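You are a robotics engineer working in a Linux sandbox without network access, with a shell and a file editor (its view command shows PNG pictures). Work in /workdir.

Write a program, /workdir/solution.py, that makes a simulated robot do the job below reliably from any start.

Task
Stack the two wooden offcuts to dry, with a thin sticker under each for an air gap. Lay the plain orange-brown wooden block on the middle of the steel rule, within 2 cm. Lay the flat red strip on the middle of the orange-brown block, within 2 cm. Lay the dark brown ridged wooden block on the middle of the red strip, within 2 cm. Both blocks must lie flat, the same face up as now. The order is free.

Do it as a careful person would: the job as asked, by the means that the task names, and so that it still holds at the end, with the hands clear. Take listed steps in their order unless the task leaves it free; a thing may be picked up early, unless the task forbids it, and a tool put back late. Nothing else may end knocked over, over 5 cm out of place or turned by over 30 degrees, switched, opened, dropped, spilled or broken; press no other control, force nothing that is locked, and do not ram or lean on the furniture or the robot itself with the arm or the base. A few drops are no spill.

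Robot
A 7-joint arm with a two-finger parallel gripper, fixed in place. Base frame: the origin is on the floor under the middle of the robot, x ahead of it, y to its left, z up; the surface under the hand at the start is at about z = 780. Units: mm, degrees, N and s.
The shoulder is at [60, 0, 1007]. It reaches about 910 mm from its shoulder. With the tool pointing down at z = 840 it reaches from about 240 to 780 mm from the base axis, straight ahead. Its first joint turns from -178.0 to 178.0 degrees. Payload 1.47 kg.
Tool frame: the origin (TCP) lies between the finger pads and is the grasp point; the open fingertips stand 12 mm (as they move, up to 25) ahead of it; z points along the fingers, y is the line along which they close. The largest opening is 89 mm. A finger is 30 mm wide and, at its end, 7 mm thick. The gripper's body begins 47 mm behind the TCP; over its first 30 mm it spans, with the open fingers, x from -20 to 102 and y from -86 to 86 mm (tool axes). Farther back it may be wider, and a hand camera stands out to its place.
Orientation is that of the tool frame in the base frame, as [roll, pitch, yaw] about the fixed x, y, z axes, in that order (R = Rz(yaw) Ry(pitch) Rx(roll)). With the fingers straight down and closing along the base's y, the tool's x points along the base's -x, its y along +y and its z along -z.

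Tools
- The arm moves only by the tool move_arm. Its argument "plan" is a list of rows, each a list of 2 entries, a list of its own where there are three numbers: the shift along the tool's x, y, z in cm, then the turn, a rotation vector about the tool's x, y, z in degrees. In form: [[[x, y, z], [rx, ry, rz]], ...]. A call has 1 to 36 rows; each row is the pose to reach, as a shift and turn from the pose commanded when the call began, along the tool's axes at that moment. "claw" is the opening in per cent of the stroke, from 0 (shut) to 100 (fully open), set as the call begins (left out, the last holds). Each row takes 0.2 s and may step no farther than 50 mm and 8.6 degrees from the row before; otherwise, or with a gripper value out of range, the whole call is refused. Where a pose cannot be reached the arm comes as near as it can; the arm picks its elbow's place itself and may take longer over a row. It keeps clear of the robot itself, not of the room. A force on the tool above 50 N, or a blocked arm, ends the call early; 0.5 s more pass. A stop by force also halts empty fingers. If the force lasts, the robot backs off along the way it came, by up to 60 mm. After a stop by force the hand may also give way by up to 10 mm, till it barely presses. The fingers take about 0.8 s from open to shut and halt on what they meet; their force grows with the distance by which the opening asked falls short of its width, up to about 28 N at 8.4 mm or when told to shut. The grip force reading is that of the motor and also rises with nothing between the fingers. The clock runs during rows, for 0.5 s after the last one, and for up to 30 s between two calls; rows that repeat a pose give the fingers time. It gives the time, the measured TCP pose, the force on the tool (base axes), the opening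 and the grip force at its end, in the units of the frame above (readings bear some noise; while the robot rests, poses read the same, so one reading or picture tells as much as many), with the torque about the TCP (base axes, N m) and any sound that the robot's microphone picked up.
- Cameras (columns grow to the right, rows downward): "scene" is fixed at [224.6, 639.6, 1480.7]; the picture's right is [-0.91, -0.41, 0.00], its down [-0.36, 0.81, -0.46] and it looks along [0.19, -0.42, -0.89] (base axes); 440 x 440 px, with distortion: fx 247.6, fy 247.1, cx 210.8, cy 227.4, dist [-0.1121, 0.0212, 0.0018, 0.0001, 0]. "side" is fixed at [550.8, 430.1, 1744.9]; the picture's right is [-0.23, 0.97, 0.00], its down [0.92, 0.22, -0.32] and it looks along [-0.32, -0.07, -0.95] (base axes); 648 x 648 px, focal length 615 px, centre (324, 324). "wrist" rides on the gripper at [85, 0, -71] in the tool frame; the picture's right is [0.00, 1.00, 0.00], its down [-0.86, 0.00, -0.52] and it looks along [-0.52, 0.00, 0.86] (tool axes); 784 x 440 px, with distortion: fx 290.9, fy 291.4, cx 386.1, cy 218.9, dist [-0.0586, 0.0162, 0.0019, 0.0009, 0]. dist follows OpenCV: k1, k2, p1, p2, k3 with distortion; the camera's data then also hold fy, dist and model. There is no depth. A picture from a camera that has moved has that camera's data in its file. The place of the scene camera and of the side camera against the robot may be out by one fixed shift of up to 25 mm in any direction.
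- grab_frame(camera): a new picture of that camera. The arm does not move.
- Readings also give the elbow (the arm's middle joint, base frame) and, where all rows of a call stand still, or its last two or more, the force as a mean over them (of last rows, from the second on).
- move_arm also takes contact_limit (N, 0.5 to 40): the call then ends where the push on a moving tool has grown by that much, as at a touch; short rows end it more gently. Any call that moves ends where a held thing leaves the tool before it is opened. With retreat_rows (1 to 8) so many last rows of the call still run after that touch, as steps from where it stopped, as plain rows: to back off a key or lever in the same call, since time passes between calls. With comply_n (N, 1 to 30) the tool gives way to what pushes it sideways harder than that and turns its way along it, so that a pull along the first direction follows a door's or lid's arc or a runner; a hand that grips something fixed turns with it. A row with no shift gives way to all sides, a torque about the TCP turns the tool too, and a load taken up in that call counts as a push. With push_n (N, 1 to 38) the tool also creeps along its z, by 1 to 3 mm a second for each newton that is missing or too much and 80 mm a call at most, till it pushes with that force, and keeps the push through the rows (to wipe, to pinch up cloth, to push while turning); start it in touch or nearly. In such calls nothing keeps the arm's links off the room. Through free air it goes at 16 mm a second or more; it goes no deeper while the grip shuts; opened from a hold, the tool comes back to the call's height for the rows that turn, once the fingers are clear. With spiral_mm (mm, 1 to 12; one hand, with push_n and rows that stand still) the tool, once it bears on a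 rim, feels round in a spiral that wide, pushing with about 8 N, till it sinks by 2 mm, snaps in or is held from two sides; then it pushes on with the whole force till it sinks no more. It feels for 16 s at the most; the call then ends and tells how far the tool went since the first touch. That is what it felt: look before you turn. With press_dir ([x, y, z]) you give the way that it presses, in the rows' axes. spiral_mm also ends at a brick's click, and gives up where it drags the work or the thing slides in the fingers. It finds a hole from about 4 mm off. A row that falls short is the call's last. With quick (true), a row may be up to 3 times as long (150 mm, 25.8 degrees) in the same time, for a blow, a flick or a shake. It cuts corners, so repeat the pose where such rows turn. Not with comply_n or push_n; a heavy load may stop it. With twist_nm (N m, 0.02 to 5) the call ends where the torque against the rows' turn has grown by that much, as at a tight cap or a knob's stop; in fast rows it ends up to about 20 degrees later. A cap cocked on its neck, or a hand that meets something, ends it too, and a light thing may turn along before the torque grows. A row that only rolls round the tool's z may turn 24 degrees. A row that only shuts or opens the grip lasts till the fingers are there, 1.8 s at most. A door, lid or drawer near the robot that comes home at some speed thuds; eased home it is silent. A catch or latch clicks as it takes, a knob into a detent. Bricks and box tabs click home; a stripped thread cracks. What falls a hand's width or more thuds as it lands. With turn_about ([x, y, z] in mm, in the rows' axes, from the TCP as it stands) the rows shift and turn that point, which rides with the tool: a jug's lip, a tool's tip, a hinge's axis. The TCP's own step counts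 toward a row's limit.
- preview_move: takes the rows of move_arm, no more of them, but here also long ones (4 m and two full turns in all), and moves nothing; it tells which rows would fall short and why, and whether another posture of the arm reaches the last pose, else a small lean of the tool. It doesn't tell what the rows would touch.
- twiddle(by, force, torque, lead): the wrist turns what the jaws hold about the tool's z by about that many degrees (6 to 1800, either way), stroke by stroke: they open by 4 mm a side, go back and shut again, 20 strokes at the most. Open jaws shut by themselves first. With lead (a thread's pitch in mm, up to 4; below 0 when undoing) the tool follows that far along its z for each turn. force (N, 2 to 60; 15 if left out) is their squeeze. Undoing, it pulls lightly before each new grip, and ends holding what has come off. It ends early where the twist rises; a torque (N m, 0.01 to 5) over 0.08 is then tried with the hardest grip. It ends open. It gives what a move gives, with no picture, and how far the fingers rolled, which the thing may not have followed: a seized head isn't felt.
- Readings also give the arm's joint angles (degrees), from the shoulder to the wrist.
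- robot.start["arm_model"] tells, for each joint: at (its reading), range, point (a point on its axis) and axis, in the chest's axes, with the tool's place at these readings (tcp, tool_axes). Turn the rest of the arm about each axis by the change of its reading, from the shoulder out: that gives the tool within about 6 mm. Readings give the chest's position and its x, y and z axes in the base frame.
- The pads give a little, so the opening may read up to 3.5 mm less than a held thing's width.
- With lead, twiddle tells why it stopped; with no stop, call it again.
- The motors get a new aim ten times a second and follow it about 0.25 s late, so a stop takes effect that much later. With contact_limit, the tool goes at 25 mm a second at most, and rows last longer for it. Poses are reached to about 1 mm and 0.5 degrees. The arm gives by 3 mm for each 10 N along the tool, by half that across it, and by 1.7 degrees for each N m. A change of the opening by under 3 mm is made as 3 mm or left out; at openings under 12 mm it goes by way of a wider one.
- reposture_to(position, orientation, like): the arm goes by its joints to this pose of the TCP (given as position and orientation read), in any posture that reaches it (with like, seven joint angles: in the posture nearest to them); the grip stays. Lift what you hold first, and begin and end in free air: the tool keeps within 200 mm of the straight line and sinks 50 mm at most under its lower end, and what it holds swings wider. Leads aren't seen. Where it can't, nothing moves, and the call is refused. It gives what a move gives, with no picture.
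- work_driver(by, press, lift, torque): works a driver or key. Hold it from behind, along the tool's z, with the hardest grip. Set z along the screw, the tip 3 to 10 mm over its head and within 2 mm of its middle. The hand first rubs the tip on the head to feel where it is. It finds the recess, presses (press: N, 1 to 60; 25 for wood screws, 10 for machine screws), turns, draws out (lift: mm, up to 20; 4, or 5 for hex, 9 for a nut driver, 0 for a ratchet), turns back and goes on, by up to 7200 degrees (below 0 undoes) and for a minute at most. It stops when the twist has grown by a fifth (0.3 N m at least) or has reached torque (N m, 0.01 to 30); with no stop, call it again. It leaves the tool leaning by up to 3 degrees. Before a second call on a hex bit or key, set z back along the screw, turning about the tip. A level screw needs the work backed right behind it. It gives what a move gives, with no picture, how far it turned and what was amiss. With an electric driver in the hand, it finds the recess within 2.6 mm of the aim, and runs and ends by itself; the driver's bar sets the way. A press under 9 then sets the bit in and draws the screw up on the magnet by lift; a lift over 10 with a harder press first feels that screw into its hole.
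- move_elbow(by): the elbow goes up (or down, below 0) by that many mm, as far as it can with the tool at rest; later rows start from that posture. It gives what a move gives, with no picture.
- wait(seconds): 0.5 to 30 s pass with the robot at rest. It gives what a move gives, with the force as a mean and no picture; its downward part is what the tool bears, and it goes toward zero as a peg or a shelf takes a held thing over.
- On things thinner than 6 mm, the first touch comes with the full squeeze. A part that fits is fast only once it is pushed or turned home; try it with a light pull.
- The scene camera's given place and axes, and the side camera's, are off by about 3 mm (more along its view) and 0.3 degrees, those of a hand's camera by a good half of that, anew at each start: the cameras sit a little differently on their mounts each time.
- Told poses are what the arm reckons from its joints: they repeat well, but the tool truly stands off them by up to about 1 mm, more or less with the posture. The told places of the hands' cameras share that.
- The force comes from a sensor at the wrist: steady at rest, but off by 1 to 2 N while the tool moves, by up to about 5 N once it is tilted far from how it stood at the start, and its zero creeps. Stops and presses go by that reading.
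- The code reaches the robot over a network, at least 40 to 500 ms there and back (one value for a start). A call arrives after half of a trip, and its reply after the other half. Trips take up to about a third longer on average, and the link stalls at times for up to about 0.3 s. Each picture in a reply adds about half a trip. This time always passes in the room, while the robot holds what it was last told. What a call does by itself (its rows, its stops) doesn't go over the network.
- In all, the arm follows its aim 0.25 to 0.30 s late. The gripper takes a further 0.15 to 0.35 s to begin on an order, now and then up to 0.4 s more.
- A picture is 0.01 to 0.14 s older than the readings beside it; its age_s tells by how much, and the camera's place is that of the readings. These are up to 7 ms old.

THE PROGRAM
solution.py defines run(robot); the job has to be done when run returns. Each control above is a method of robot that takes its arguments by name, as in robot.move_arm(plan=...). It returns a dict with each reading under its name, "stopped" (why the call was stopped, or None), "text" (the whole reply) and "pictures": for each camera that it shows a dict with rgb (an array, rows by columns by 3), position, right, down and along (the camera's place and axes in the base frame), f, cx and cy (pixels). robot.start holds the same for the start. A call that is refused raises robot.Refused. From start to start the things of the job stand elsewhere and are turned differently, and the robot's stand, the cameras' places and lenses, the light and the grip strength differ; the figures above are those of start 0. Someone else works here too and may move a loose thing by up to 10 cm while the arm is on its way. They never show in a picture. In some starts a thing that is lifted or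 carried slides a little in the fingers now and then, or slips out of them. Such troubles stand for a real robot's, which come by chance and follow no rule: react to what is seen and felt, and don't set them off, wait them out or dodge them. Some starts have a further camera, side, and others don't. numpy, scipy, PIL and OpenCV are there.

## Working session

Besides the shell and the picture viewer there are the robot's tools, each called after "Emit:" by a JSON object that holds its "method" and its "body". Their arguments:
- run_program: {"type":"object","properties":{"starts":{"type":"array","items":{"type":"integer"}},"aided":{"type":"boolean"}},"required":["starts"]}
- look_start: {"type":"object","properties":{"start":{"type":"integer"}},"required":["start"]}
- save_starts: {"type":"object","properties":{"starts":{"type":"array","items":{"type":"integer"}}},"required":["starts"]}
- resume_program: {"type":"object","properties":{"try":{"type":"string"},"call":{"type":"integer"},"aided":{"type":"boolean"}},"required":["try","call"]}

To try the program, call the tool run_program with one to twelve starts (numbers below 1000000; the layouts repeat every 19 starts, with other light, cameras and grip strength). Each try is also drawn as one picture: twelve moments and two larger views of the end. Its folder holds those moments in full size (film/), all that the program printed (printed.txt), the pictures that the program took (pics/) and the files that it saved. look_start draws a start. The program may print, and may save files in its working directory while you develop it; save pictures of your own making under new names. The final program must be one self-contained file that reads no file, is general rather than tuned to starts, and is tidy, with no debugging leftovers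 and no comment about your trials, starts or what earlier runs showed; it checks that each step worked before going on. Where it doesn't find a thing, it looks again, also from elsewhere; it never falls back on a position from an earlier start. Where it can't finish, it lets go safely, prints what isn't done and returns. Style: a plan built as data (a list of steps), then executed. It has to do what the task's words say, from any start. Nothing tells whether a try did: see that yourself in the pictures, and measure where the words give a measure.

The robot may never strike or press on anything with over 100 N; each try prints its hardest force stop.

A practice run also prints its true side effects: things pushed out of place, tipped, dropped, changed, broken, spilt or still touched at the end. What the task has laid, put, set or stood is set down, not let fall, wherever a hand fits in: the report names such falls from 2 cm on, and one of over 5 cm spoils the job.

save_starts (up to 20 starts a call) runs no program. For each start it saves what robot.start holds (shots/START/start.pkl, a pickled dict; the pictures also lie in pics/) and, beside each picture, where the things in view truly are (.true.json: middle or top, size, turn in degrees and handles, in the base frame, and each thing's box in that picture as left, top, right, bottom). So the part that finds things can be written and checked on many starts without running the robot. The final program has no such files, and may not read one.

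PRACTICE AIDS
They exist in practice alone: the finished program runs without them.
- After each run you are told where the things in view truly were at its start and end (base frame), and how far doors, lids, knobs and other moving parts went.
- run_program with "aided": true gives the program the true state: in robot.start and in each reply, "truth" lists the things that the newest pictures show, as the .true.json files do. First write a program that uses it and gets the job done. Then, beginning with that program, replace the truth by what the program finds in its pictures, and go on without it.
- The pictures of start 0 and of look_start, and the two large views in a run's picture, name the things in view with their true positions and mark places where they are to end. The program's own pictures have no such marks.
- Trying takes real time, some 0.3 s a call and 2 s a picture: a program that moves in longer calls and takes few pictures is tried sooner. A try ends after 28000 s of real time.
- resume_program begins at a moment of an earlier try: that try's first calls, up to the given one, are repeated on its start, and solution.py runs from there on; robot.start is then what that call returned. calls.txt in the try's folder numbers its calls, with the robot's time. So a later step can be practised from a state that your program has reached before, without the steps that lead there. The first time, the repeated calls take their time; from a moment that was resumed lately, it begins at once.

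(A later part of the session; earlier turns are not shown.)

Emit:
{"method": "run_program", "body": {"starts": [1066,120,214,153,117,249,222,295,269,101,261,223]}}

```text
start 1066: the program ran to its end; ended at 169 s after 111 calls; force stops 0; side effects: none; picture: runs/039_start1066/film.png
truly, at the start (base frame, mm): wooden block middle [20.0, 697.0, 797.0], turned 45.0 degrees; steel rule middle [252.0, 484.0, 781.0], turned -49.0 degrees; insulation strip middle [618.0, 290.0, 781.0], turned 45.0 degrees; tag stand middle [481.0, 392.0, 795.0], turned 45.0 degrees; marker pen middle [231.0, 672.0, 785.0], turned 42.0 degrees
truly, at the end (base frame, mm): wooden block middle [252.0, 484.0, 799.0], turned -49.0 degrees; steel rule middle [252.0, 484.0, 781.0], turned -49.0 degrees; insulation strip middle [251.0, 485.0, 818.0], turned 41.0 degrees; tag stand middle [248.0, 485.0, 834.0], turned 131.0 degrees; marker pen middle [231.0, 672.0, 785.0], turned 42.0 degrees; charger lead middle [465.0, 685.0, 785.0]; black cable cutting middle [623.0, 574.0, 788.0], turned 38.0 degrees; black cable cutting middle [630.0, 550.0, 788.0], turned 38.0 degrees; black cable cutting middle [637.0, 527.0, 788.0], turned 38.0 degrees; hand micrometer middle [45.0, 815.0, 788.0], turned 33.0 degrees; bent wire middle [585.0, 725.0, 795.0], turned 45.0 degrees; black cable cutting middle [645.0, 504.0, 788.0], turned 38.0 degrees
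truly, parts that move: hand micrometer thimble turns from 0 (shut) to 360 (open) degrees: -0 at the start, -0 to -0 on the way, -0 at the end
Trying again: a move was stopped in row 3: the held thing left the tool.
Trying again: a move was stopped in row 5: the held thing left the tool.
Trying again: a move was stopped in row 3: the held thing left the tool.
The stack is built.

start 120: the program ran to its end; ended at 197 s after 112 calls; force stops 0; side effects: none; picture: runs/039_start120/film.png
truly, at the start (base frame, mm): wooden block middle [406.0, 451.0, 797.0], turned 0.0 degrees; steel rule middle [471.0, 114.0, 781.0], turned -94.0 degrees; insulation strip middle [450.0, -443.0, 781.0], turned 0.0 degrees; tag stand middle [597.0, -149.0, 795.0], turned 0.0 degrees; marker pen middle [588.0, 262.0, 785.0], turned -3.0 degrees; charger lead middle [763.0, 105.0, 785.0]
truly, at the end (base frame, mm): wooden block middle [471.0, 114.0, 799.0], turned -94.0 degrees; steel rule middle [471.0, 114.0, 781.0], turned -94.0 degrees; insulation strip middle [473.0, 115.0, 818.0], turned -5.0 degrees; tag stand middle [471.0, 118.0, 834.0], turned 86.0 degrees; marker pen middle [588.0, 262.0, 785.0], turned -3.0 degrees; charger lead middle [763.0, 105.0, 785.0]; black cable cutting middle [796.0, -85.0, 788.0], turned -7.0 degrees; black cable cutting middle [785.0, -107.0, 788.0], turned -7.0 degrees; hand micrometer middle [558.0, 495.0, 788.0], turned -12.0 degrees; black cable cutting middle [773.0, -128.0, 788.0], turned -7.0 degrees; bent wire middle [877.0, 49.0, 795.0], turned 0.0 degrees; black cable cutting middle [762.0, -149.0, 788.0], turned -7.0 degrees
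truly, parts that move: hand micrometer thimble turns from 0 (shut) to 360 (open) degrees: -0 at the start, -0 to -0 on the way, -0 at the end; water bath power switch turns from 0 (shut) to 50 (open) degrees: -0 at the start, -0 to -0 on the way, -0 at the end; register cupboard left door turns from 0 (shut) to 105 (open) degrees: 0 at the start, 0 to 0 on the way, 0 at the end; register cupboard right door turns from 0 (shut) to 105 (open) degrees: 0 at the start, 0 to 0 on the way, 0 at the end; stationery cupboard right door turns from 0 (shut) to 105 (open) degrees: 0 at the start, 0 to 0 on the way, 0 at the end; stationery cupboard left door turns from 0 (shut) to 105 (open) degrees: 0 at the start, 0 to 0 on the way, 0 at the end
Trying again: a move was stopped in row 20: the held thing left the tool.
Trying again: a move was stopped in row 3: the held thing left the tool.
Trying again: the dark ridged block was no longer where it had been.
The stack is built.

start 214: the program ran to its end; ended at 178 s after 108 calls; force stops 0; side effects: none; picture: runs/039_start214/film.png
truly, at the start (base frame, mm): wooden block middle [265.0, 538.0, 797.0], turned 45.0 degrees; steel rule middle [352.0, 352.0, 781.0], turned -47.0 degrees; insulation strip middle [580.0, 212.0, 781.0], turned 45.0 degrees; tag stand middle [486.0, 339.0, 795.0], turned 45.0 degrees
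truly, at the end (base frame, mm): wooden block middle [349.0, 353.0, 799.0], turned -47.0 degrees; steel rule middle [352.0, 352.0, 781.0], turned -47.0 degrees; insulation strip middle [350.0, 356.0, 818.0], turned 43.0 degrees; tag stand middle [351.0, 355.0, 834.0], turned 134.0 degrees; marker pen middle [301.0, 672.0, 785.0], turned 42.0 degrees; charger lead middle [536.0, 685.0, 785.0]; black cable cutting middle [716.0, 504.0, 788.0], turned 38.0 degrees; black cable cutting middle [708.0, 527.0, 788.0], turned 38.0 degrees; black cable cutting middle [701.0, 550.0, 788.0], turned 38.0 degrees; black cable cutting middle [694.0, 574.0, 788.0], turned 38.0 degrees
truly, parts that move: register cupboard right door turns from 0 (shut) to 105 (open) degrees: 0 at the start, 0 to 0 on the way, 0 at the end; stationery cupboard left door turns from 0 (shut) to 105 (open) degrees: 0 at the start, 0 to 0 on the way, 0 at the end
Trying again: the orange-brown block was no longer where it had been.
Trying again: a move was stopped in row 4: the held thing left the tool.
Trying again: a move was stopped in row 4: the held thing left the tool.
The stack is built.

start 153: the program ran to its end; ended at 258 s after 161 calls; force stops 0; side effects: none; picture: runs/039_start153/film.png
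truly, at the start (base frame, mm): wooden block middle [-1.0, 625.0, 797.0], turned 45.0 degrees; steel rule middle [217.0, 448.0, 781.0], turned -49.0 degrees; insulation strip middle [602.0, 115.0, 781.0], turned 45.0 degrees; tag stand middle [420.0, 267.0, 795.0], turned 45.0 degrees
truly, at the end (base frame, mm): wooden block middle [220.0, 449.0, 799.0], turned -47.0 degrees; steel rule middle [217.0, 448.0, 781.0], turned -49.0 degrees; insulation strip middle [223.0, 450.0, 818.0], turned 44.0 degrees; tag stand middle [223.0, 452.0, 834.0], turned 134.0 degrees; marker pen middle [195.0, 637.0, 785.0], turned 42.0 degrees; charger lead middle [430.0, 649.0, 785.0]; black cable cutting middle [588.0, 538.0, 788.0], turned 38.0 degrees; black cable cutting middle [595.0, 515.0, 788.0], turned 38.0 degrees; black cable cutting middle [602.0, 491.0, 788.0], turned 38.0 degrees; bent wire middle [550.0, 690.0, 795.0], turned 45.0 degrees; hand micrometer middle [10.0, 780.0, 788.0], turned 33.0 degrees; black cable cutting middle [609.0, 469.0, 788.0], turned 38.0 degrees
truly, parts that move: hand micrometer thimble turns from 0 (shut) to 360 (open) degrees: -0 at the start, -0 to -0 on the way, -0 at the end; water bath thermostat dial turns from 0 (shut) to 180 (open) degrees: -0 at the start, -0 to -0 on the way, -0 at the end; water bath power switch turns from 0 (shut) to 50 (open) degrees: -0 at the start, -0 to -0 on the way, -0 at the end; scale tare button slides from 0 (shut) to 2 (open) mm: -0 at the start, -0 to -0 on the way, -0 at the end
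Trying again: the orange-brown block was no longer where it had been.
Trying again: a move was stopped in row 14: the held thing left the tool.
Trying again: a move was stopped in row 5: the held thing left the tool.
Trying again: a move was stopped in row 3: the held thing left the tool.
Trying again: a move was stopped in row 2: the held thing left the tool.
Trying again: a move was stopped in row 9: the held thing left the tool.
The stack is built.

start 117: the program ran to its end; ended at 132 s after 77 calls; force stops 0; side effects: none; picture: runs/039_start117/film.png
truly, at the start (base frame, mm): wooden block middle [323.0, 506.0, 797.0], turned 45.0 degrees; steel rule middle [346.0, 308.0, 781.0], turned 145.0 degrees; insulation strip middle [681.0, 307.0, 781.0], turned 45.0 degrees; tag stand middle [399.0, 423.0, 795.0], turned 45.0 degrees; black cable cutting middle [716.0, 433.0, 788.0], turned 38.0 degrees; black cable cutting middle [708.0, 456.0, 788.0], turned 38.0 degrees; black cable cutting middle [701.0, 479.0, 788.0], turned 38.0 degrees; charger lead middle [536.0, 614.0, 785.0]; black cable cutting middle [694.0, 503.0, 788.0], turned 38.0 degrees; marker pen middle [301.0, 601.0, 785.0], turned 42.0 degrees; bent wire middle [656.0, 655.0, 795.0], turned 45.0 degrees
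truly, at the end (base frame, mm): wooden block middle [342.0, 307.0, 799.0], turned -35.0 degrees; steel rule middle [346.0, 308.0, 781.0], turned 145.0 degrees; insulation strip middle [342.0, 307.0, 818.0], turned 55.0 degrees; tag stand middle [342.0, 311.0, 834.0], turned -35.0 degrees; marker pen middle [301.0, 601.0, 785.0], turned 42.0 degrees; charger lead middle [536.0, 614.0, 785.0]; black cable cutting middle [716.0, 433.0, 788.0], turned 38.0 degrees; black cable cutting middle [708.0, 456.0, 788.0], turned 38.0 degrees; black cable cutting middle [701.0, 479.0, 788.0], turned 38.0 degrees; black cable cutting middle [694.0, 503.0, 788.0], turned 38.0 degrees
truly, parts that move: hand micrometer thimble turns from 0 (shut) to 360 (open) degrees: -0 at the start, -0 to -0 on the way, -0 at the end; register cupboard right door turns from 0 (shut) to 105 (open) degrees: 0 at the start, 0 to 0 on the way, 0 at the end
The stack is built.

start 249: the program ran to its end; ended at 145 s after 72 calls; force stops 0; side effects: none; picture: runs/039_start249/film.png
truly, at the start (base frame, mm): wooden block middle [20.0, 697.0, 797.0], turned 45.0 degrees; steel rule middle [252.0, 484.0, 781.0], turned -49.0 degrees; insulation strip middle [618.0, 290.0, 781.0], turned 45.0 degrees; tag stand middle [481.0, 392.0, 795.0], turned 45.0 degrees
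truly, at the end (base frame, mm): wooden block middle [253.0, 484.0, 799.0], turned -49.0 degrees; steel rule middle [252.0, 484.0, 781.0], turned -49.0 degrees; insulation strip middle [255.0, 486.0, 818.0], turned 40.0 degrees; tag stand middle [256.0, 487.0, 834.0], turned 130.0 degrees; marker pen middle [231.0, 672.0, 785.0], turned 42.0 degrees; charger lead middle [465.0, 685.0, 785.0]; black cable cutting middle [623.0, 574.0, 788.0], turned 38.0 degrees; black cable cutting middle [630.0, 550.0, 788.0], turned 38.0 degrees; black cable cutting middle [637.0, 527.0, 788.0], turned 38.0 degrees; bent wire middle [585.0, 725.0, 795.0], turned 45.0 degrees; hand micrometer middle [45.0, 815.0, 788.0], turned 33.0 degrees; black cable cutting middle [645.0, 504.0, 788.0], turned 38.0 degrees
truly, parts that move: hand micrometer thimble turns from 0 (shut) to 360 (open) degrees: -0 at the start, -0 to -0 on the way, -0 at the end; water bath thermostat dial turns from 0 (shut) to 180 (open) degrees: -0 at the start, -0 to -0 on the way, -0 at the end; water bath power switch turns from 0 (shut) to 50 (open) degrees: -0 at the start, -0 to -0 on the way, -0 at the end; register cupboard right door turns from 0 (shut) to 105 (open) degrees: 0 at the start, 0 to 0 on the way, 0 at the end; stationery cupboard left door turns from 0 (shut) to 105 (open) degrees: 0 at the start, 0 to 0 on the way, 0 at the end
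The stack is built.

start 222: the program ran to its end; ended at 180 s after 94 calls; force stops 0; side effects: none; picture: runs/039_start222/film.png
truly, at the start (base frame, mm): wooden block middle [137.0, 676.0, 797.0], turned 45.0 degrees; steel rule middle [342.0, 310.0, 781.0], turned -42.0 degrees; insulation strip middle [607.0, 177.0, 781.0], turned 45.0 degrees; tag stand middle [520.0, 375.0, 795.0], turned 45.0 degrees; black cable cutting middle [680.0, 469.0, 788.0], turned 38.0 degrees; black cable cutting middle [673.0, 492.0, 788.0], turned 38.0 degrees; black cable cutting middle [665.0, 515.0, 788.0], turned 38.0 degrees; charger lead middle [500.0, 649.0, 785.0]; marker pen middle [266.0, 637.0, 785.0], turned 42.0 degrees; black cable cutting middle [659.0, 538.0, 788.0], turned 38.0 degrees
truly, at the end (base frame, mm): wooden block middle [344.0, 310.0, 799.0], turned -42.0 degrees; steel rule middle [342.0, 310.0, 781.0], turned -42.0 degrees; insulation strip middle [346.0, 311.0, 818.0], turned 48.0 degrees; tag stand middle [348.0, 310.0, 834.0], turned -42.0 degrees; marker pen middle [266.0, 637.0, 785.0], turned 42.0 degrees; black cable cutting middle [680.0, 469.0, 788.0], turned 38.0 degrees; charger lead middle [500.0, 649.0, 785.0]; black cable cutting middle [673.0, 492.0, 788.0], turned 38.0 degrees; black cable cutting middle [665.0, 515.0, 788.0], turned 38.0 degrees; black cable cutting middle [659.0, 538.0, 788.0], turned 38.0 degrees
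truly, parts that move: hand micrometer thimble turns from 0 (shut) to 360 (open) degrees: -0 at the start, -0 to -0 on the way, -0 at the end; stationery cupboard left door turns from 0 (shut) to 105 (open) degrees: 0 at the start, 0 to 0 on the way, 0 at the end
Trying again: a move was stopped in row 10: the held thing left the tool.
Trying again: the red strip was no longer where it had been.
The stack is built.

start 295: the program ran to its end; ended at 152 s after 80 calls; force stops 0; side effects: none; picture: runs/039_start295/film.png
truly, at the start (base frame, mm): wooden block middle [239.0, 659.0, 797.0], turned 45.0 degrees; steel rule middle [376.0, 312.0, 781.0], turned 136.0 degrees; insulation strip middle [625.0, 48.0, 781.0], turned 45.0 degrees; tag stand middle [552.0, 297.0, 795.0], turned 45.0 degrees
truly, at the end (base frame, mm): wooden block middle [375.0, 312.0, 799.0], turned -44.0 degrees; steel rule middle [376.0, 312.0, 781.0], turned 136.0 degrees; insulation strip middle [374.0, 311.0, 818.0], turned 46.0 degrees; tag stand middle [375.0, 315.0, 834.0], turned -44.0 degrees; marker pen middle [301.0, 601.0, 785.0], turned 42.0 degrees; charger lead middle [536.0, 614.0, 785.0]; black cable cutting middle [716.0, 433.0, 788.0], turned 38.0 degrees; black cable cutting middle [708.0, 456.0, 788.0], turned 38.0 degrees; black cable cutting middle [701.0, 479.0, 788.0], turned 38.0 degrees; black cable cutting middle [694.0, 503.0, 788.0], turned 38.0 degrees
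truly, parts that move: hand micrometer thimble turns from 0 (shut) to 360 (open) degrees: -0 at the start, -0 to -0 on the way, -0 at the end; water bath thermostat dial turns from 0 (shut) to 180 (open) degrees: -0 at the start, -0 to -0 on the way, -0 at the end; water bath power switch turns from 0 (shut) to 50 (open) degrees: -0 at the start, -0 to -0 on the way, -0 at the end
The stack is built.

start 269: the program ran to its end; ended at 125 s after 80 calls; force stops 0; side effects: none; picture: runs/039_start269/film.png
truly, at the start (base frame, mm): wooden block middle [323.0, 506.0, 797.0], turned 45.0 degrees; steel rule middle [346.0, 308.0, 781.0], turned 145.0 degrees; insulation strip middle [681.0, 307.0, 781.0], turned 45.0 degrees; tag stand middle [399.0, 423.0, 795.0], turned 45.0 degrees; marker pen middle [301.0, 601.0, 785.0], turned 42.0 degrees; hand micrometer middle [116.0, 745.0, 788.0], turned 33.0 degrees
truly, at the end (base frame, mm): wooden block middle [347.0, 309.0, 799.0], turned -36.0 degrees; steel rule middle [346.0, 308.0, 781.0], turned 145.0 degrees; insulation strip middle [346.0, 309.0, 818.0], turned 54.0 degrees; tag stand middle [344.0, 309.0, 834.0], turned -35.0 degrees; marker pen middle [301.0, 601.0, 785.0], turned 42.0 degrees; charger lead middle [536.0, 614.0, 785.0]; black cable cutting middle [716.0, 433.0, 788.0], turned 38.0 degrees; black cable cutting middle [708.0, 456.0, 788.0], turned 38.0 degrees; black cable cutting middle [701.0, 479.0, 788.0], turned 38.0 degrees; black cable cutting middle [694.0, 503.0, 788.0], turned 38.0 degrees
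truly, parts that move: hand micrometer thimble turns from 0 (shut) to 360 (open) degrees: -0 at the start, -0 to -0 on the way, -0 at the end; register cupboard right door turns from 0 (shut) to 105 (open) degrees: 0 at the start, 0 to 0 on the way, 0 at the end
Trying again: the orange-brown block was no longer where it had been.
The stack is built.

start 101: the program ran to its end; ended at 146 s after 79 calls; force stops 0; side effects: none; picture: runs/039_start101/film.png
truly, at the start (base frame, mm): wooden block middle [406.0, 451.0, 797.0], turned 0.0 degrees; steel rule middle [471.0, 114.0, 781.0], turned -94.0 degrees; insulation strip middle [450.0, -443.0, 781.0], turned 0.0 degrees; tag stand middle [597.0, -149.0, 795.0], turned 0.0 degrees
truly, at the end (base frame, mm): wooden block middle [471.0, 118.0, 799.0], turned -94.0 degrees; steel rule middle [471.0, 114.0, 781.0], turned -94.0 degrees; insulation strip middle [472.0, 121.0, 818.0], turned -4.0 degrees; tag stand middle [473.0, 123.0, 834.0], turned 86.0 degrees; marker pen middle [588.0, 262.0, 785.0], turned -3.0 degrees; charger lead middle [763.0, 105.0, 785.0]; black cable cutting middle [796.0, -85.0, 788.0], turned -7.0 degrees; hand micrometer middle [558.0, 495.0, 788.0], turned -12.0 degrees; black cable cutting middle [785.0, -107.0, 788.0], turned -7.0 degrees; black cable cutting middle [773.0, -128.0, 788.0], turned -7.0 degrees; bent wire middle [877.0, 49.0, 795.0], turned 0.0 degrees; black cable cutting middle [762.0, -149.0, 788.0], turned -7.0 degrees
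truly, parts that move: hand micrometer thimble turns from 0 (shut) to 360 (open) degrees: -0 at the start, -0 to -0 on the way, -0 at the end; water bath thermostat dial turns from 0 (shut) to 180 (open) degrees: -0 at the start, -0 to -0 on the way, -0 at the end; register cupboard key turns from 0 (shut) to 90 (open) degrees: -0 at the start, -0 to -0 on the way, -0 at the end; register cupboard right door turns from 0 (shut) to 105 (open) degrees: 0 at the start, 0 to 0 on the way, 0 at the end; stationery cupboard right door turns from 0 (shut) to 105 (open) degrees: 0 at the start, 0 to 0 on the way, 0 at the end
The stack is built.

start 261: the program ran to its end; ended at 146 s after 73 calls; force stops 0; side effects: none; picture: runs/039_start261/film.png
truly, at the start (base frame, mm): wooden block middle [44.0, 666.0, 797.0], turned 45.0 degrees; steel rule middle [323.0, 484.0, 781.0], turned -49.0 degrees; insulation strip middle [684.0, 173.0, 781.0], turned 45.0 degrees; tag stand middle [522.0, 303.0, 795.0], turned 45.0 degrees
truly, at the end (base frame, mm): wooden block middle [323.0, 482.0, 799.0], turned -50.0 degrees; steel rule middle [323.0, 484.0, 781.0], turned -49.0 degrees; insulation strip middle [322.0, 482.0, 818.0], turned 40.0 degrees; tag stand middle [323.0, 482.0, 834.0], turned 130.0 degrees; marker pen middle [301.0, 672.0, 785.0], turned 42.0 degrees; charger lead middle [536.0, 685.0, 785.0]; black cable cutting middle [694.0, 574.0, 788.0], turned 38.0 degrees; black cable cutting middle [701.0, 550.0, 788.0], turned 38.0 degrees; black cable cutting middle [708.0, 527.0, 788.0], turned 38.0 degrees; bent wire middle [656.0, 725.0, 795.0], turned 45.0 degrees; hand micrometer middle [116.0, 815.0, 788.0], turned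 33.0 degrees; black cable cutting middle [716.0, 504.0, 788.0], turned 38.0 degrees
truly, parts that move: hand micrometer thimble turns from 0 (shut) to 360 (open) degrees: -0 at the start, -0 to -0 on the way, -0 at the end; stationery cupboard left door turns from 0 (shut) to 105 (open) degrees: 0 at the start, 0 to 0 on the way, 0 at the end
The stack is built.

start 223: the program ran to its end; ended at 130 s after 72 calls; force stops 0; side effects: none; picture: runs/039_start223/film.png
truly, at the start (base frame, mm): wooden block middle [44.0, 666.0, 797.0], turned 45.0 degrees; steel rule middle [323.0, 484.0, 781.0], turned -49.0 degrees; insulation strip middle [684.0, 173.0, 781.0], turned 45.0 degrees; tag stand middle [522.0, 303.0, 795.0], turned 45.0 degrees
truly, at the end (base frame, mm): wooden block middle [324.0, 484.0, 799.0], turned -50.0 degrees; steel rule middle [323.0, 484.0, 781.0], turned -49.0 degrees; insulation strip middle [325.0, 484.0, 818.0], turned 40.0 degrees; tag stand middle [325.0, 485.0, 834.0], turned 130.0 degrees; marker pen middle [301.0, 672.0, 785.0], turned 42.0 degrees; charger lead middle [536.0, 685.0, 785.0]; black cable cutting middle [694.0, 574.0, 788.0], turned 38.0 degrees; black cable cutting middle [701.0, 550.0, 788.0], turned 38.0 degrees; black cable cutting middle [708.0, 527.0, 788.0], turned 38.0 degrees; bent wire middle [656.0, 725.0, 795.0], turned 45.0 degrees; black cable cutting middle [716.0, 504.0, 788.0], turned 38.0 degrees; hand micrometer middle [116.0, 815.0, 788.0], turned 33.0 degrees
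truly, parts that move: hand micrometer thimble turns from 0 (shut) to 360 (open) degrees: -0 at the start, -0 to -0 on the way, -0 at the end; register cupboard key turns from 0 (shut) to 90 (open) degrees: -0 at the start, -0 to -0 on the way, -0 at the end; water bath thermostat dial turns from 0 (shut) to 180 (open) degrees: -0 at the start, -0 to -0 on the way, -0 at the end; register cupboard right door turns from 0 (shut) to 105 (open) degrees: 0 at the start, 0 to 0 on the way, 0 at the end; stationery cupboard left door turns from 0 (shut) to 105 (open) degrees: 0 at the start, 0 to 0 on the way, 0 at the end
The stack is built.
```

Emit:
{"method": "run_program", "body": {"starts": [1072,1073,1074,1075,1076,1077,1078,1079,1080,1081,1082,1083]}}

```text
start 1072: the program ran to its end; ended at 145 s after 68 calls; force stops 0; side effects: none; picture: runs/040_start1072/film.png
truly, at the start (base frame, mm): wooden block middle [122.0, 627.0, 797.0], turned 45.0 degrees; steel rule middle [278.0, 356.0, 781.0], turned 134.0 degrees; insulation strip middle [620.0, 12.0, 781.0], turned 45.0 degrees; tag stand middle [529.0, 313.0, 795.0], turned 45.0 degrees; black cable cutting middle [645.0, 433.0, 788.0], turned 38.0 degrees; black cable cutting middle [637.0, 456.0, 788.0], turned 38.0 degrees; charger lead middle [465.0, 614.0, 785.0]; black cable cutting middle [630.0, 479.0, 788.0], turned 38.0 degrees; black cable cutting middle [623.0, 503.0, 788.0], turned 38.0 degrees; marker pen middle [230.0, 601.0, 785.0], turned 42.0 degrees; bent wire middle [585.0, 655.0, 795.0], turned 45.0 degrees
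truly, at the end (base frame, mm): wooden block middle [276.0, 355.0, 799.0], turned -46.0 degrees; steel rule middle [278.0, 356.0, 781.0], turned 134.0 degrees; insulation strip middle [276.0, 354.0, 818.0], turned 44.0 degrees; tag stand middle [277.0, 355.0, 834.0], turned 134.0 degrees; marker pen middle [230.0, 601.0, 785.0], turned 42.0 degrees; charger lead middle [465.0, 614.0, 785.0]; black cable cutting middle [637.0, 456.0, 788.0], turned 38.0 degrees; black cable cutting middle [630.0, 479.0, 788.0], turned 38.0 degrees; black cable cutting middle [645.0, 433.0, 788.0], turned 38.0 degrees; black cable cutting middle [623.0, 503.0, 788.0], turned 38.0 degrees; bent wire middle [585.0, 655.0, 795.0], turned 45.0 degrees
truly, parts that move: hand micrometer thimble turns from 0 (shut) to 360 (open) degrees: -0 at the start, -0 to -0 on the way, -0 at the end; water bath power switch turns from 0 (shut) to 50 (open) degrees: -0 at the start, -0 to -0 on the way, -0 at the end
The stack is built.

start 1073: the program ran to its end; ended at 133 s after 76 calls; force stops 0; side effects: none; picture: runs/040_start1073/film.png
truly, at the start (base frame, mm): wooden block middle [76.0, 542.0, 797.0], turned 45.0 degrees; steel rule middle [333.0, 263.0, 781.0], turned 148.0 degrees; insulation strip middle [547.0, 68.0, 781.0], turned 45.0 degrees; tag stand middle [527.0, 320.0, 795.0], turned 45.0 degrees; charger lead middle [465.0, 614.0, 785.0]; black cable cutting middle [637.0, 456.0, 788.0], turned 38.0 degrees; black cable cutting middle [645.0, 433.0, 788.0], turned 38.0 degrees; black cable cutting middle [630.0, 479.0, 788.0], turned 38.0 degrees; black cable cutting middle [623.0, 503.0, 788.0], turned 38.0 degrees; marker pen middle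 [231.0, 601.0, 785.0], turned 42.0 degrees; bent wire middle [585.0, 655.0, 795.0], turned 45.0 degrees
truly, at the end (base frame, mm): wooden block middle [333.0, 263.0, 799.0], turned -32.0 degrees; steel rule middle [333.0, 263.0, 781.0], turned 148.0 degrees; insulation strip middle [333.0, 262.0, 818.0], turned 58.0 degrees; tag stand middle [332.0, 264.0, 834.0], turned -32.0 degrees; black cable cutting middle [645.0, 433.0, 788.0], turned 38.0 degrees; marker pen middle [231.0, 601.0, 785.0], turned 42.0 degrees; black cable cutting middle [637.0, 456.0, 788.0], turned 38.0 degrees; black cable cutting middle [630.0, 479.0, 788.0], turned 38.0 degrees; charger lead middle [465.0, 614.0, 785.0]; black cable cutting middle [623.0, 503.0, 788.0], turned 38.0 degrees
truly, parts that move: hand micrometer thimble turns from 0 (shut) to 360 (open) degrees: -0 at the start, -0 to -0 on the way, -0 at the end; register cupboard key turns from 0 (shut) to 90 (open) degrees: -0 at the start, -0 to -0 on the way, -0 at the end; register cupboard right door turns from 0 (shut) to 105 (open) degrees: 0 at the start, 0 to 0 on the way, 0 at the end; stationery cupboard left door turns from 0 (shut) to 105 (open) degrees: 0 at the start, 0 to 0 on the way, 0 at the end
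The stack is built.

start 1074: the program ran to its end; ended at 204 s after 98 calls; force stops 0; side effects: none; picture: runs/040_start1074/film.png
truly, at the start (base frame, mm): wooden block middle [239.0, 659.0, 797.0], turned 45.0 degrees; steel rule middle [376.0, 312.0, 781.0], turned 136.0 degrees; insulation strip middle [625.0, 48.0, 781.0], turned 45.0 degrees; tag stand middle [552.0, 297.0, 795.0], turned 45.0 degrees; marker pen middle [301.0, 601.0, 785.0], turned 42.0 degrees
truly, at the end (base frame, mm): wooden block middle [377.0, 313.0, 799.0], turned -43.0 degrees; steel rule middle [376.0, 312.0, 781.0], turned 136.0 degrees; insulation strip middle [378.0, 313.0, 818.0], turned 46.0 degrees; tag stand middle [379.0, 316.0, 834.0], turned -44.0 degrees; marker pen middle [301.0, 601.0, 785.0], turned 42.0 degrees; charger lead middle [536.0, 614.0, 785.0]; black cable cutting middle [716.0, 433.0, 788.0], turned 38.0 degrees; black cable cutting middle [708.0, 456.0, 788.0], turned 38.0 degrees; black cable cutting middle [701.0, 479.0, 788.0], turned 38.0 degrees; black cable cutting middle [694.0, 503.0, 788.0], turned 38.0 degrees
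truly, parts that move: hand micrometer thimble turns from 0 (shut) to 360 (open) degrees: -0 at the start, -0 to -0 on the way, -0 at the end; water bath power switch turns from 0 (shut) to 50 (open) degrees: -0 at the start, -0 to -0 on the way, -0 at the end; stationery cupboard left door turns from 0 (shut) to 105 (open) degrees: 0 at the start, 0 to 0 on the way, 0 at the end
Trying again: the orange-brown block was no longer where it had been.
Trying again: a move was stopped in row 19: the held thing left the tool.
The stack is built.

start 1075: the program ran to its end; ended at 173 s after 113 calls; force stops 0; side effects: none; picture: runs/040_start1075/film.png
truly, at the start (base frame, mm): wooden block middle [219.0, 621.0, 797.0], turned 45.0 degrees; steel rule middle [354.0, 358.0, 781.0], turned -39.0 degrees; insulation strip middle [525.0, 138.0, 781.0], turned 45.0 degrees; tag stand middle [447.0, 387.0, 795.0], turned 45.0 degrees
truly, at the end (base frame, mm): wooden block middle [352.0, 359.0, 799.0], turned -40.0 degrees; steel rule middle [354.0, 358.0, 781.0], turned -39.0 degrees; insulation strip middle [351.0, 359.0, 818.0], turned 51.0 degrees; tag stand middle [351.0, 361.0, 834.0], turned -40.0 degrees; marker pen middle [301.0, 601.0, 785.0], turned 42.0 degrees; charger lead middle [536.0, 614.0, 785.0]; black cable cutting middle [708.0, 456.0, 788.0], turned 38.0 degrees; black cable cutting middle [701.0, 479.0, 788.0], turned 38.0 degrees; black cable cutting middle [716.0, 433.0, 788.0], turned 38.0 degrees; black cable cutting middle [694.0, 503.0, 788.0], turned 38.0 degrees; bent wire middle [656.0, 655.0, 795.0], turned 45.0 degrees
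truly, parts that move: hand micrometer thimble turns from 0 (shut) to 360 (open) degrees: -0 at the start, -0 to -0 on the way, -0 at the end; register cupboard right door turns from 0 (shut) to 105 (open) degrees: 0 at the start, 0 to 0 on the way, 0 at the end; stationery cupboard left door turns from 0 (shut) to 105 (open) degrees: 0 at the start, 0 to 0 on the way, 0 at the end
Trying again: a move was stopped in row 2: the held thing left the tool.
Trying again: a move was stopped in row 3: the held thing left the tool.
The stack is built.

start 1076: the program ran to its end; ended at 201 s after 121 calls; force stops 0; side effects: none; picture: runs/040_start1076/film.png
truly, at the start (base frame, mm): wooden block middle [79.0, 558.0, 797.0], turned 45.0 degrees; steel rule middle [288.0, 448.0, 781.0], turned -49.0 degrees; insulation strip middle [557.0, 124.0, 781.0], turned 45.0 degrees; tag stand middle [511.0, 365.0, 795.0], turned 45.0 degrees
truly, at the end (base frame, mm): wooden block middle [291.0, 449.0, 799.0], turned -49.0 degrees; steel rule middle [288.0, 448.0, 781.0], turned -49.0 degrees; insulation strip middle [294.0, 450.0, 818.0], turned 40.0 degrees; tag stand middle [296.0, 450.0, 834.0], turned 130.0 degrees; marker pen middle [266.0, 637.0, 785.0], turned 42.0 degrees; charger lead middle [501.0, 649.0, 785.0]; black cable cutting middle [659.0, 538.0, 788.0], turned 38.0 degrees; black cable cutting middle [666.0, 515.0, 788.0], turned 38.0 degrees; black cable cutting middle [673.0, 491.0, 788.0], turned 38.0 degrees; bent wire middle [621.0, 690.0, 795.0], turned 45.0 degrees; hand micrometer middle [80.0, 780.0, 788.0], turned 33.0 degrees; black cable cutting middle [680.0, 469.0, 788.0], turned 38.0 degrees
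truly, parts that move: hand micrometer thimble turns from 0 (shut) to 360 (open) degrees: -0 at the start, -0 to -0 on the way, -0 at the end; register cupboard key turns from 0 (shut) to 90 (open) degrees: -0 at the start, -0 to -0 on the way, -0 at the end; register cupboard right door turns from 0 (shut) to 105 (open) degrees: 0 at the start, 0 to 0 on the way, 0 at the end; stationery cupboard left door turns from 0 (shut) to 105 (open) degrees: 0 at the start, 0 to 0 on the way, 0 at the end
Trying again: a move was stopped in row 11: the held thing left the tool.
Trying again: a move was stopped in row 7: the held thing left the tool.
Trying again: a move was stopped in row 4: the held thing left the tool.
The stack is built.

start 1077: the program ran to its end; ended at 156 s after 76 calls; force stops 0; side effects: none; picture: runs/040_start1077/film.png
truly, at the start (base frame, mm): wooden block middle [137.0, 676.0, 797.0], turned 45.0 degrees; steel rule middle [342.0, 310.0, 781.0], turned -42.0 degrees; insulation strip middle [607.0, 177.0, 781.0], turned 45.0 degrees; tag stand middle [521.0, 375.0, 795.0], turned 45.0 degrees; marker pen middle [266.0, 637.0, 785.0], turned 42.0 degrees; charger lead middle [501.0, 649.0, 785.0]; black cable cutting middle [666.0, 515.0, 788.0], turned 38.0 degrees; black cable cutting middle [659.0, 538.0, 788.0], turned 38.0 degrees; black cable cutting middle [673.0, 491.0, 788.0], turned 38.0 degrees; black cable cutting middle [680.0, 469.0, 788.0], turned 38.0 degrees; bent wire middle [621.0, 690.0, 795.0], turned 45.0 degrees
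truly, at the end (base frame, mm): wooden block middle [341.0, 310.0, 799.0], turned -42.0 degrees; steel rule middle [342.0, 310.0, 781.0], turned -42.0 degrees; insulation strip middle [340.0, 311.0, 818.0], turned 48.0 degrees; tag stand middle [339.0, 313.0, 834.0], turned -42.0 degrees; marker pen middle [266.0, 637.0, 785.0], turned 42.0 degrees; black cable cutting middle [680.0, 469.0, 788.0], turned 38.0 degrees; charger lead middle [501.0, 649.0, 785.0]; black cable cutting middle [673.0, 491.0, 788.0], turned 38.0 degrees; black cable cutting middle [666.0, 515.0, 788.0], turned 38.0 degrees; black cable cutting middle [659.0, 538.0, 788.0], turned 38.0 degrees
truly, parts that move: hand micrometer thimble turns from 0 (shut) to 360 (open) degrees: -0 at the start, -0 to -0 on the way, -0 at the end; stationery cupboard left door turns from 0 (shut) to 105 (open) degrees: 0 at the start, 0 to 0 on the way, 0 at the end
The stack is built.

start 1078: the program ran to its end; ended at 135 s after 72 calls; force stops 0; side effects: none; picture: runs/040_start1078/film.png
truly, at the start (base frame, mm): wooden block middle [44.0, 666.0, 797.0], turned 45.0 degrees; steel rule middle [323.0, 484.0, 781.0], turned -49.0 degrees; insulation strip middle [684.0, 173.0, 781.0], turned 45.0 degrees; tag stand middle [522.0, 303.0, 795.0], turned 45.0 degrees
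truly, at the end (base frame, mm): wooden block middle [324.0, 484.0, 799.0], turned -49.0 degrees; steel rule middle [323.0, 484.0, 781.0], turned -49.0 degrees; insulation strip middle [322.0, 484.0, 818.0], turned 40.0 degrees; tag stand middle [322.0, 484.0, 834.0], turned 130.0 degrees; marker pen middle [301.0, 672.0, 785.0], turned 42.0 degrees; charger lead middle [536.0, 685.0, 785.0]; black cable cutting middle [694.0, 574.0, 788.0], turned 38.0 degrees; black cable cutting middle [701.0, 550.0, 788.0], turned 38.0 degrees; black cable cutting middle [708.0, 527.0, 788.0], turned 38.0 degrees; bent wire middle [656.0, 726.0, 795.0], turned 45.0 degrees; hand micrometer middle [116.0, 815.0, 788.0], turned 33.0 degrees; black cable cutting middle [715.0, 504.0, 788.0], turned 38.0 degrees
truly, parts that move: hand micrometer thimble turns from 0 (shut) to 360 (open) degrees: -0 at the start, -0 to -0 on the way, -0 at the end; water bath thermostat dial turns from 0 (shut) to 180 (open) degrees: -0 at the start, -0 to -0 on the way, -0 at the end; register cupboard left door turns from 0 (shut) to 105 (open) degrees: 0 at the start, 0 to 0 on the way, 0 at the end; register cupboard right door turns from 0 (shut) to 105 (open) degrees: 0 at the start, 0 to 0 on the way, 0 at the end; stationery cupboard left door turns from 0 (shut) to 105 (open) degrees: 0 at the start, 0 to 0 on the way, 0 at the end
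The stack is built.

start 1079: the program ran to its end; ended at 183 s after 120 calls; force stops 0; side effects: none; picture: runs/040_start1079/film.png
truly, at the start (base frame, mm): wooden block middle [144.0, 638.0, 797.0], turned 45.0 degrees; steel rule middle [253.0, 420.0, 781.0], turned -48.0 degrees; insulation strip middle [421.0, 230.0, 781.0], turned 45.0 degrees; tag stand middle [371.0, 413.0, 795.0], turned 45.0 degrees; marker pen middle [266.0, 637.0, 785.0], turned 42.0 degrees
truly, at the end (base frame, mm): wooden block middle [251.0, 419.0, 799.0], turned -48.0 degrees; steel rule middle [253.0, 420.0, 781.0], turned -48.0 degrees; insulation strip middle [249.0, 422.0, 818.0], turned 41.0 degrees; tag stand middle [252.0, 419.0, 834.0], turned 131.0 degrees; marker pen middle [266.0, 637.0, 785.0], turned 42.0 degrees; charger lead middle [501.0, 649.0, 785.0]; hand micrometer middle [80.0, 780.0, 788.0], turned 33.0 degrees
truly, parts that move: hand micrometer thimble turns from 0 (shut) to 360 (open) degrees: -0 at the start, -0 to -0 on the way, -0 at the end
Trying again: a move was stopped in row 7: the held thing left the tool.
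Trying again: the orange-brown block was no longer where it had been.
Trying again: the red strip slipped out.
Trying again: a move was stopped in row 3: the held thing left the tool.
The stack is built.

start 1080: the program ran to its end; ended at 203 s after 106 calls; force stops 0; side effects: none; picture: runs/040_start1080/film.png
truly, at the start (base frame, mm): wooden block middle [132.0, 745.0, 797.0], turned 45.0 degrees; steel rule middle [252.0, 484.0, 781.0], turned -49.0 degrees; insulation strip middle [656.0, 182.0, 781.0], turned 45.0 degrees; tag stand middle [491.0, 368.0, 795.0], turned 45.0 degrees; marker pen middle [231.0, 672.0, 785.0], turned 42.0 degrees; hand micrometer middle [45.0, 815.0, 788.0], turned 33.0 degrees
truly, at the end (base frame, mm): wooden block middle [252.0, 484.0, 799.0], turned -49.0 degrees; steel rule middle [253.0, 484.0, 781.0], turned -49.0 degrees; insulation strip middle [253.0, 486.0, 818.0], turned 41.0 degrees; tag stand middle [254.0, 486.0, 834.0], turned 131.0 degrees; marker pen middle [231.0, 672.0, 785.0], turned 42.0 degrees; charger lead middle [465.0, 685.0, 785.0]; black cable cutting middle [623.0, 574.0, 788.0], turned 38.0 degrees; black cable cutting middle [630.0, 550.0, 788.0], turned 38.0 degrees; black cable cutting middle [637.0, 527.0, 788.0], turned 38.0 degrees; bent wire middle [585.0, 725.0, 795.0], turned 45.0 degrees; hand micrometer middle [45.0, 815.0, 788.0], turned 33.0 degrees; black cable cutting middle [645.0, 504.0, 788.0], turned 38.0 degrees
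truly, parts that move: hand micrometer thimble turns from 0 (shut) to 360 (open) degrees: -0 at the start, -0 to -0 on the way, -0 at the end; water bath thermostat dial turns from 0 (shut) to 180 (open) degrees: -0 at the start, -0 to -0 on the way, -0 at the end; water bath power switch turns from 0 (shut) to 50 (open) degrees: -0 at the start, -0 to -0 on the way, -0 at the end; register cupboard right door turns from 0 (shut) to 105 (open) degrees: 0 at the start, 0 to 0 on the way, 0 at the end; stationery cupboard left door turns from 0 (shut) to 105 (open) degrees: 0 at the start, 0 to 0 on the way, 0 at the end
Trying again: a move was stopped in row 4: the held thing left the tool.
Trying again: a move was stopped in row 8: the held thing left the tool.
The stack is built.

start 1081: the program ran to its end; ended at 118 s after 70 calls; force stops 0; side effects: none; picture: runs/040_start1081/film.png
truly, at the start (base frame, mm): wooden block middle [-2.0, 719.0, 797.0], turned 45.0 degrees; steel rule middle [288.0, 519.0, 781.0], turned -49.0 degrees; insulation strip middle [530.0, 185.0, 781.0], turned 45.0 degrees; tag stand middle [513.0, 416.0, 795.0], turned 45.0 degrees
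truly, at the end (base frame, mm): wooden block middle [289.0, 521.0, 799.0], turned -49.0 degrees; steel rule middle [288.0, 519.0, 781.0], turned -49.0 degrees; insulation strip middle [289.0, 521.0, 818.0], turned 40.0 degrees; tag stand middle [288.0, 521.0, 834.0], turned 130.0 degrees; marker pen middle [266.0, 707.0, 785.0], turned 42.0 degrees; charger lead middle [501.0, 720.0, 785.0]; black cable cutting middle [659.0, 609.0, 788.0], turned 38.0 degrees; black cable cutting middle [666.0, 585.0, 788.0], turned 38.0 degrees; black cable cutting middle [673.0, 562.0, 788.0], turned 38.0 degrees; hand micrometer middle [81.0, 851.0, 788.0], turned 33.0 degrees; bent wire middle [621.0, 761.0, 795.0], turned 45.0 degrees; black cable cutting middle [680.0, 539.0, 788.0], turned 38.0 degrees
truly, parts that move: hand micrometer thimble turns from 0 (shut) to 360 (open) degrees: -0 at the start, -0 to -0 on the way, -0 at the end; water bath thermostat dial turns from 0 (shut) to 180 (open) degrees: -0 at the start, -0 to -0 on the way, -0 at the end; water bath power switch turns from 0 (shut) to 50 (open) degrees: -0 at the start, -0 to -0 on the way, -0 at the end
The stack is built.

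start 1082: the program ran to its end; ended at 141 s after 92 calls; force stops 0; side effects: none; picture: runs/040_start1082/film.png
truly, at the start (base frame, mm): wooden block middle [64.0, 581.0, 797.0], turned 45.0 degrees; steel rule middle [261.0, 487.0, 781.0], turned 135.0 degrees; insulation strip middle [688.0, 190.0, 781.0], turned 45.0 degrees; tag stand middle [564.0, 338.0, 795.0], turned 45.0 degrees; marker pen middle [301.0, 601.0, 785.0], turned 42.0 degrees
truly, at the end (base frame, mm): wooden block middle [261.0, 486.0, 799.0], turned -45.0 degrees; steel rule middle [261.0, 487.0, 781.0], turned 135.0 degrees; insulation strip middle [262.0, 485.0, 818.0], turned 45.0 degrees; tag stand middle [264.0, 483.0, 834.0], turned 135.0 degrees; marker pen middle [301.0, 601.0, 785.0], turned 42.0 degrees; hand micrometer middle [116.0, 745.0, 788.0], turned 33.0 degrees; charger lead middle [536.0, 614.0, 785.0]; hand micrometer thimble middle [153.0, 795.0, 789.0], turned to -0.0 degrees (shut 0.0, open 360.0); bent wire middle [656.0, 655.0, 795.0], turned 45.0 degrees
truly, parts that move: hand micrometer thimble turns from 0 (shut) to 360 (open) degrees: -0 at the start, -0 to -0 on the way, -0 at the end; register cupboard key turns from 0 (shut) to 90 (open) degrees: -0 at the start, -0 to -0 on the way, -0 at the end; register cupboard right door turns from 0 (shut) to 105 (open) degrees: 0 at the start, 0 to 0 on the way, 0 at the end; stationery cupboard left door turns from 0 (shut) to 105 (open) degrees: 0 at the start, 0 to 0 on the way, 0 at the end
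Trying again: the orange-brown block was no longer where it had been.
Trying again: a move was stopped in row 10: the held thing left the tool.
Trying again: the dark ridged block slid down to the fingertips.
The stack is built.

start 1083: the program ran to its end; ended at 132 s after 70 calls; force stops 0; side effects: none; picture: runs/040_start1083/film.png
truly, at the start (base frame, mm): wooden block middle [91.0, 605.0, 797.0], turned 45.0 degrees; steel rule middle [323.0, 413.0, 781.0], turned -49.0 degrees; insulation strip middle [636.0, 247.0, 781.0], turned 45.0 degrees; tag stand middle [558.0, 281.0, 795.0], turned 45.0 degrees
truly, at the end (base frame, mm): wooden block middle [321.0, 414.0, 799.0], turned -49.0 degrees; steel rule middle [323.0, 413.0, 781.0], turned -49.0 degrees; insulation strip middle [322.0, 417.0, 818.0], turned 41.0 degrees; tag stand middle [319.0, 418.0, 834.0], turned 131.0 degrees; marker pen middle [301.0, 601.0, 785.0], turned 42.0 degrees; charger lead middle [536.0, 614.0, 785.0]; black cable cutting middle [694.0, 503.0, 788.0], turned 38.0 degrees; black cable cutting middle [701.0, 479.0, 788.0], turned 38.0 degrees; hand micrometer middle [116.0, 745.0, 788.0], turned 33.0 degrees; black cable cutting middle [708.0, 456.0, 788.0], turned 38.0 degrees; bent wire middle [656.0, 655.0, 795.0], turned 45.0 degrees; black cable cutting middle [716.0, 433.0, 788.0], turned 38.0 degrees
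truly, parts that move: hand micrometer thimble turns from 0 (shut) to 360 (open) degrees: -0 at the start, -0 to -0 on the way, -0 at the end
The stack is built.
```

```bash
cd /workdir && python - <<'E'
import glob,cv2,numpy as np
ims=[]
for d in sorted(glob.glob('runs/039_*'))+sorted(glob.glob('runs/040_*')):
    f=sorted(glob.glob(d+'/pics/*_wrist.png'))[-1]; im=cv2.imread(f)[50:250,270:510].copy()
    cv2.putText(im,d.split('start')[1],(3,16),0,.55,(0,255,0),1); ims.append(im)
cv2.imwrite('tmp/a.png',np.vstack([np.hstack(ims[i:i+6]) for i in range(0,24,6)]))
E
md5sum solution.py tmp/solution_034.py runs/040_start1083/solution.py; grep -h -c -E "left the tool|slipped out" runs/039_*/printed.txt runs/040_*/printed.txt | tr '\n' ' '; echo; grep -l "slid down" runs/039_*/printed.txt runs/040_*/printed.txt; grep -l "no longer" runs/039_*/printed.txt runs/040_*/printed.txt | wc -l; grep -n -i -E "truth|pickle|open\(|trial|imwrite" solution.py
```

```text
60b144616520d2ace207f92a573a8c1b  solution.py
60b144616520d2ace207f92a573a8c1b  tmp/solution_034.py
60b144616520d2ace207f92a573a8c1b  runs/040_start1083/solution.py
0 3 0 2 5 2 1 0 0 0 0 0 0 0 1 2 3 0 0 3 2 0 1 0 
runs/040_start1082/printed.txt
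8
```

View /workdir/tmp/a.png

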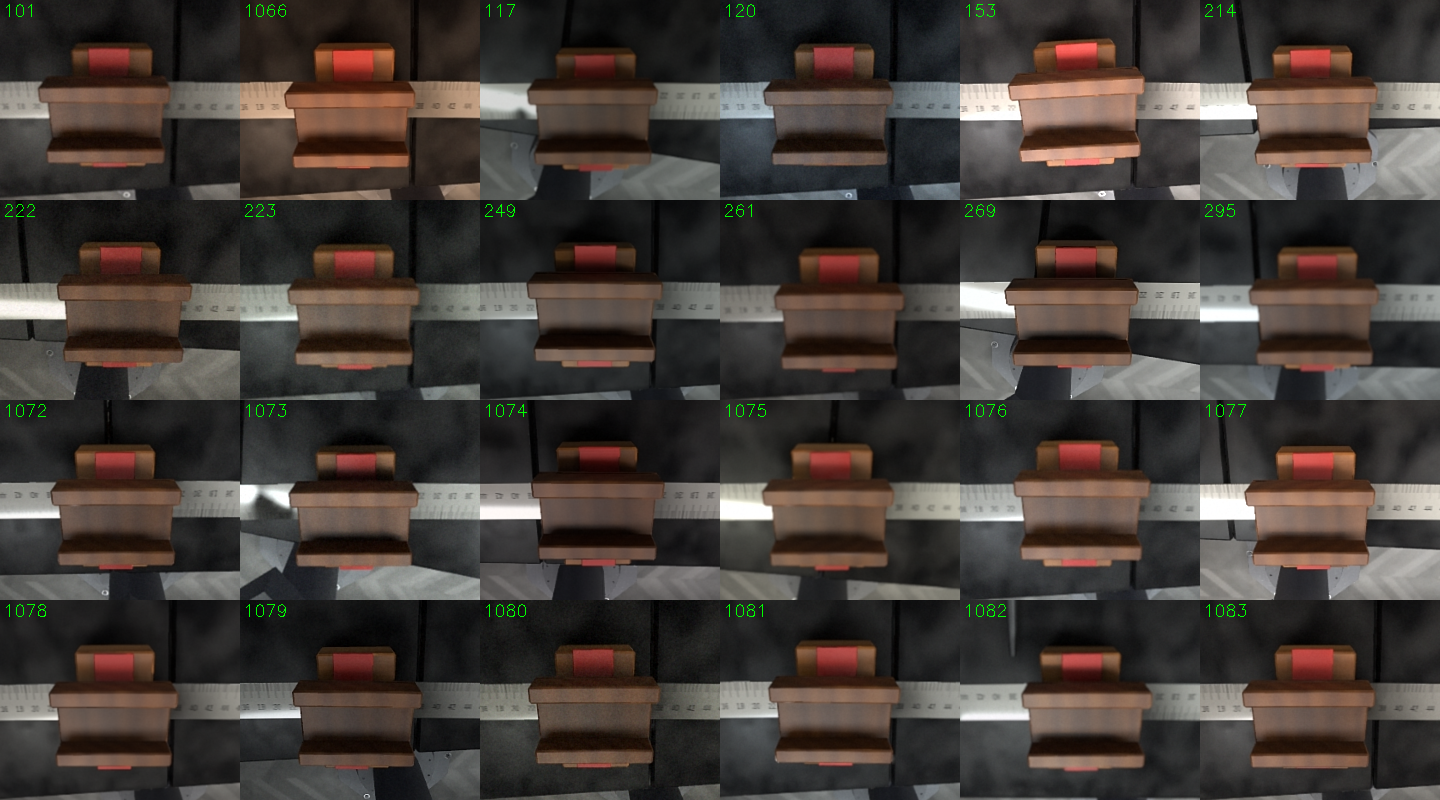

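```bash
cd /workdir && md5sum solution.py tmp/solution_034.py && python3 -c "import ast;ast.parse(open('solution.py').read());print('parses')" && grep -nE "truth|open\(|pickle|imread|imwrite|np\.load|np\.save" solution.py; wc -l solution.py
```

```text
60b144616520d2ace207f92a573a8c1b  solution.py
60b144616520d2ace207f92a573a8c1b  tmp/solution_034.py
parses
1207 solution.py
```

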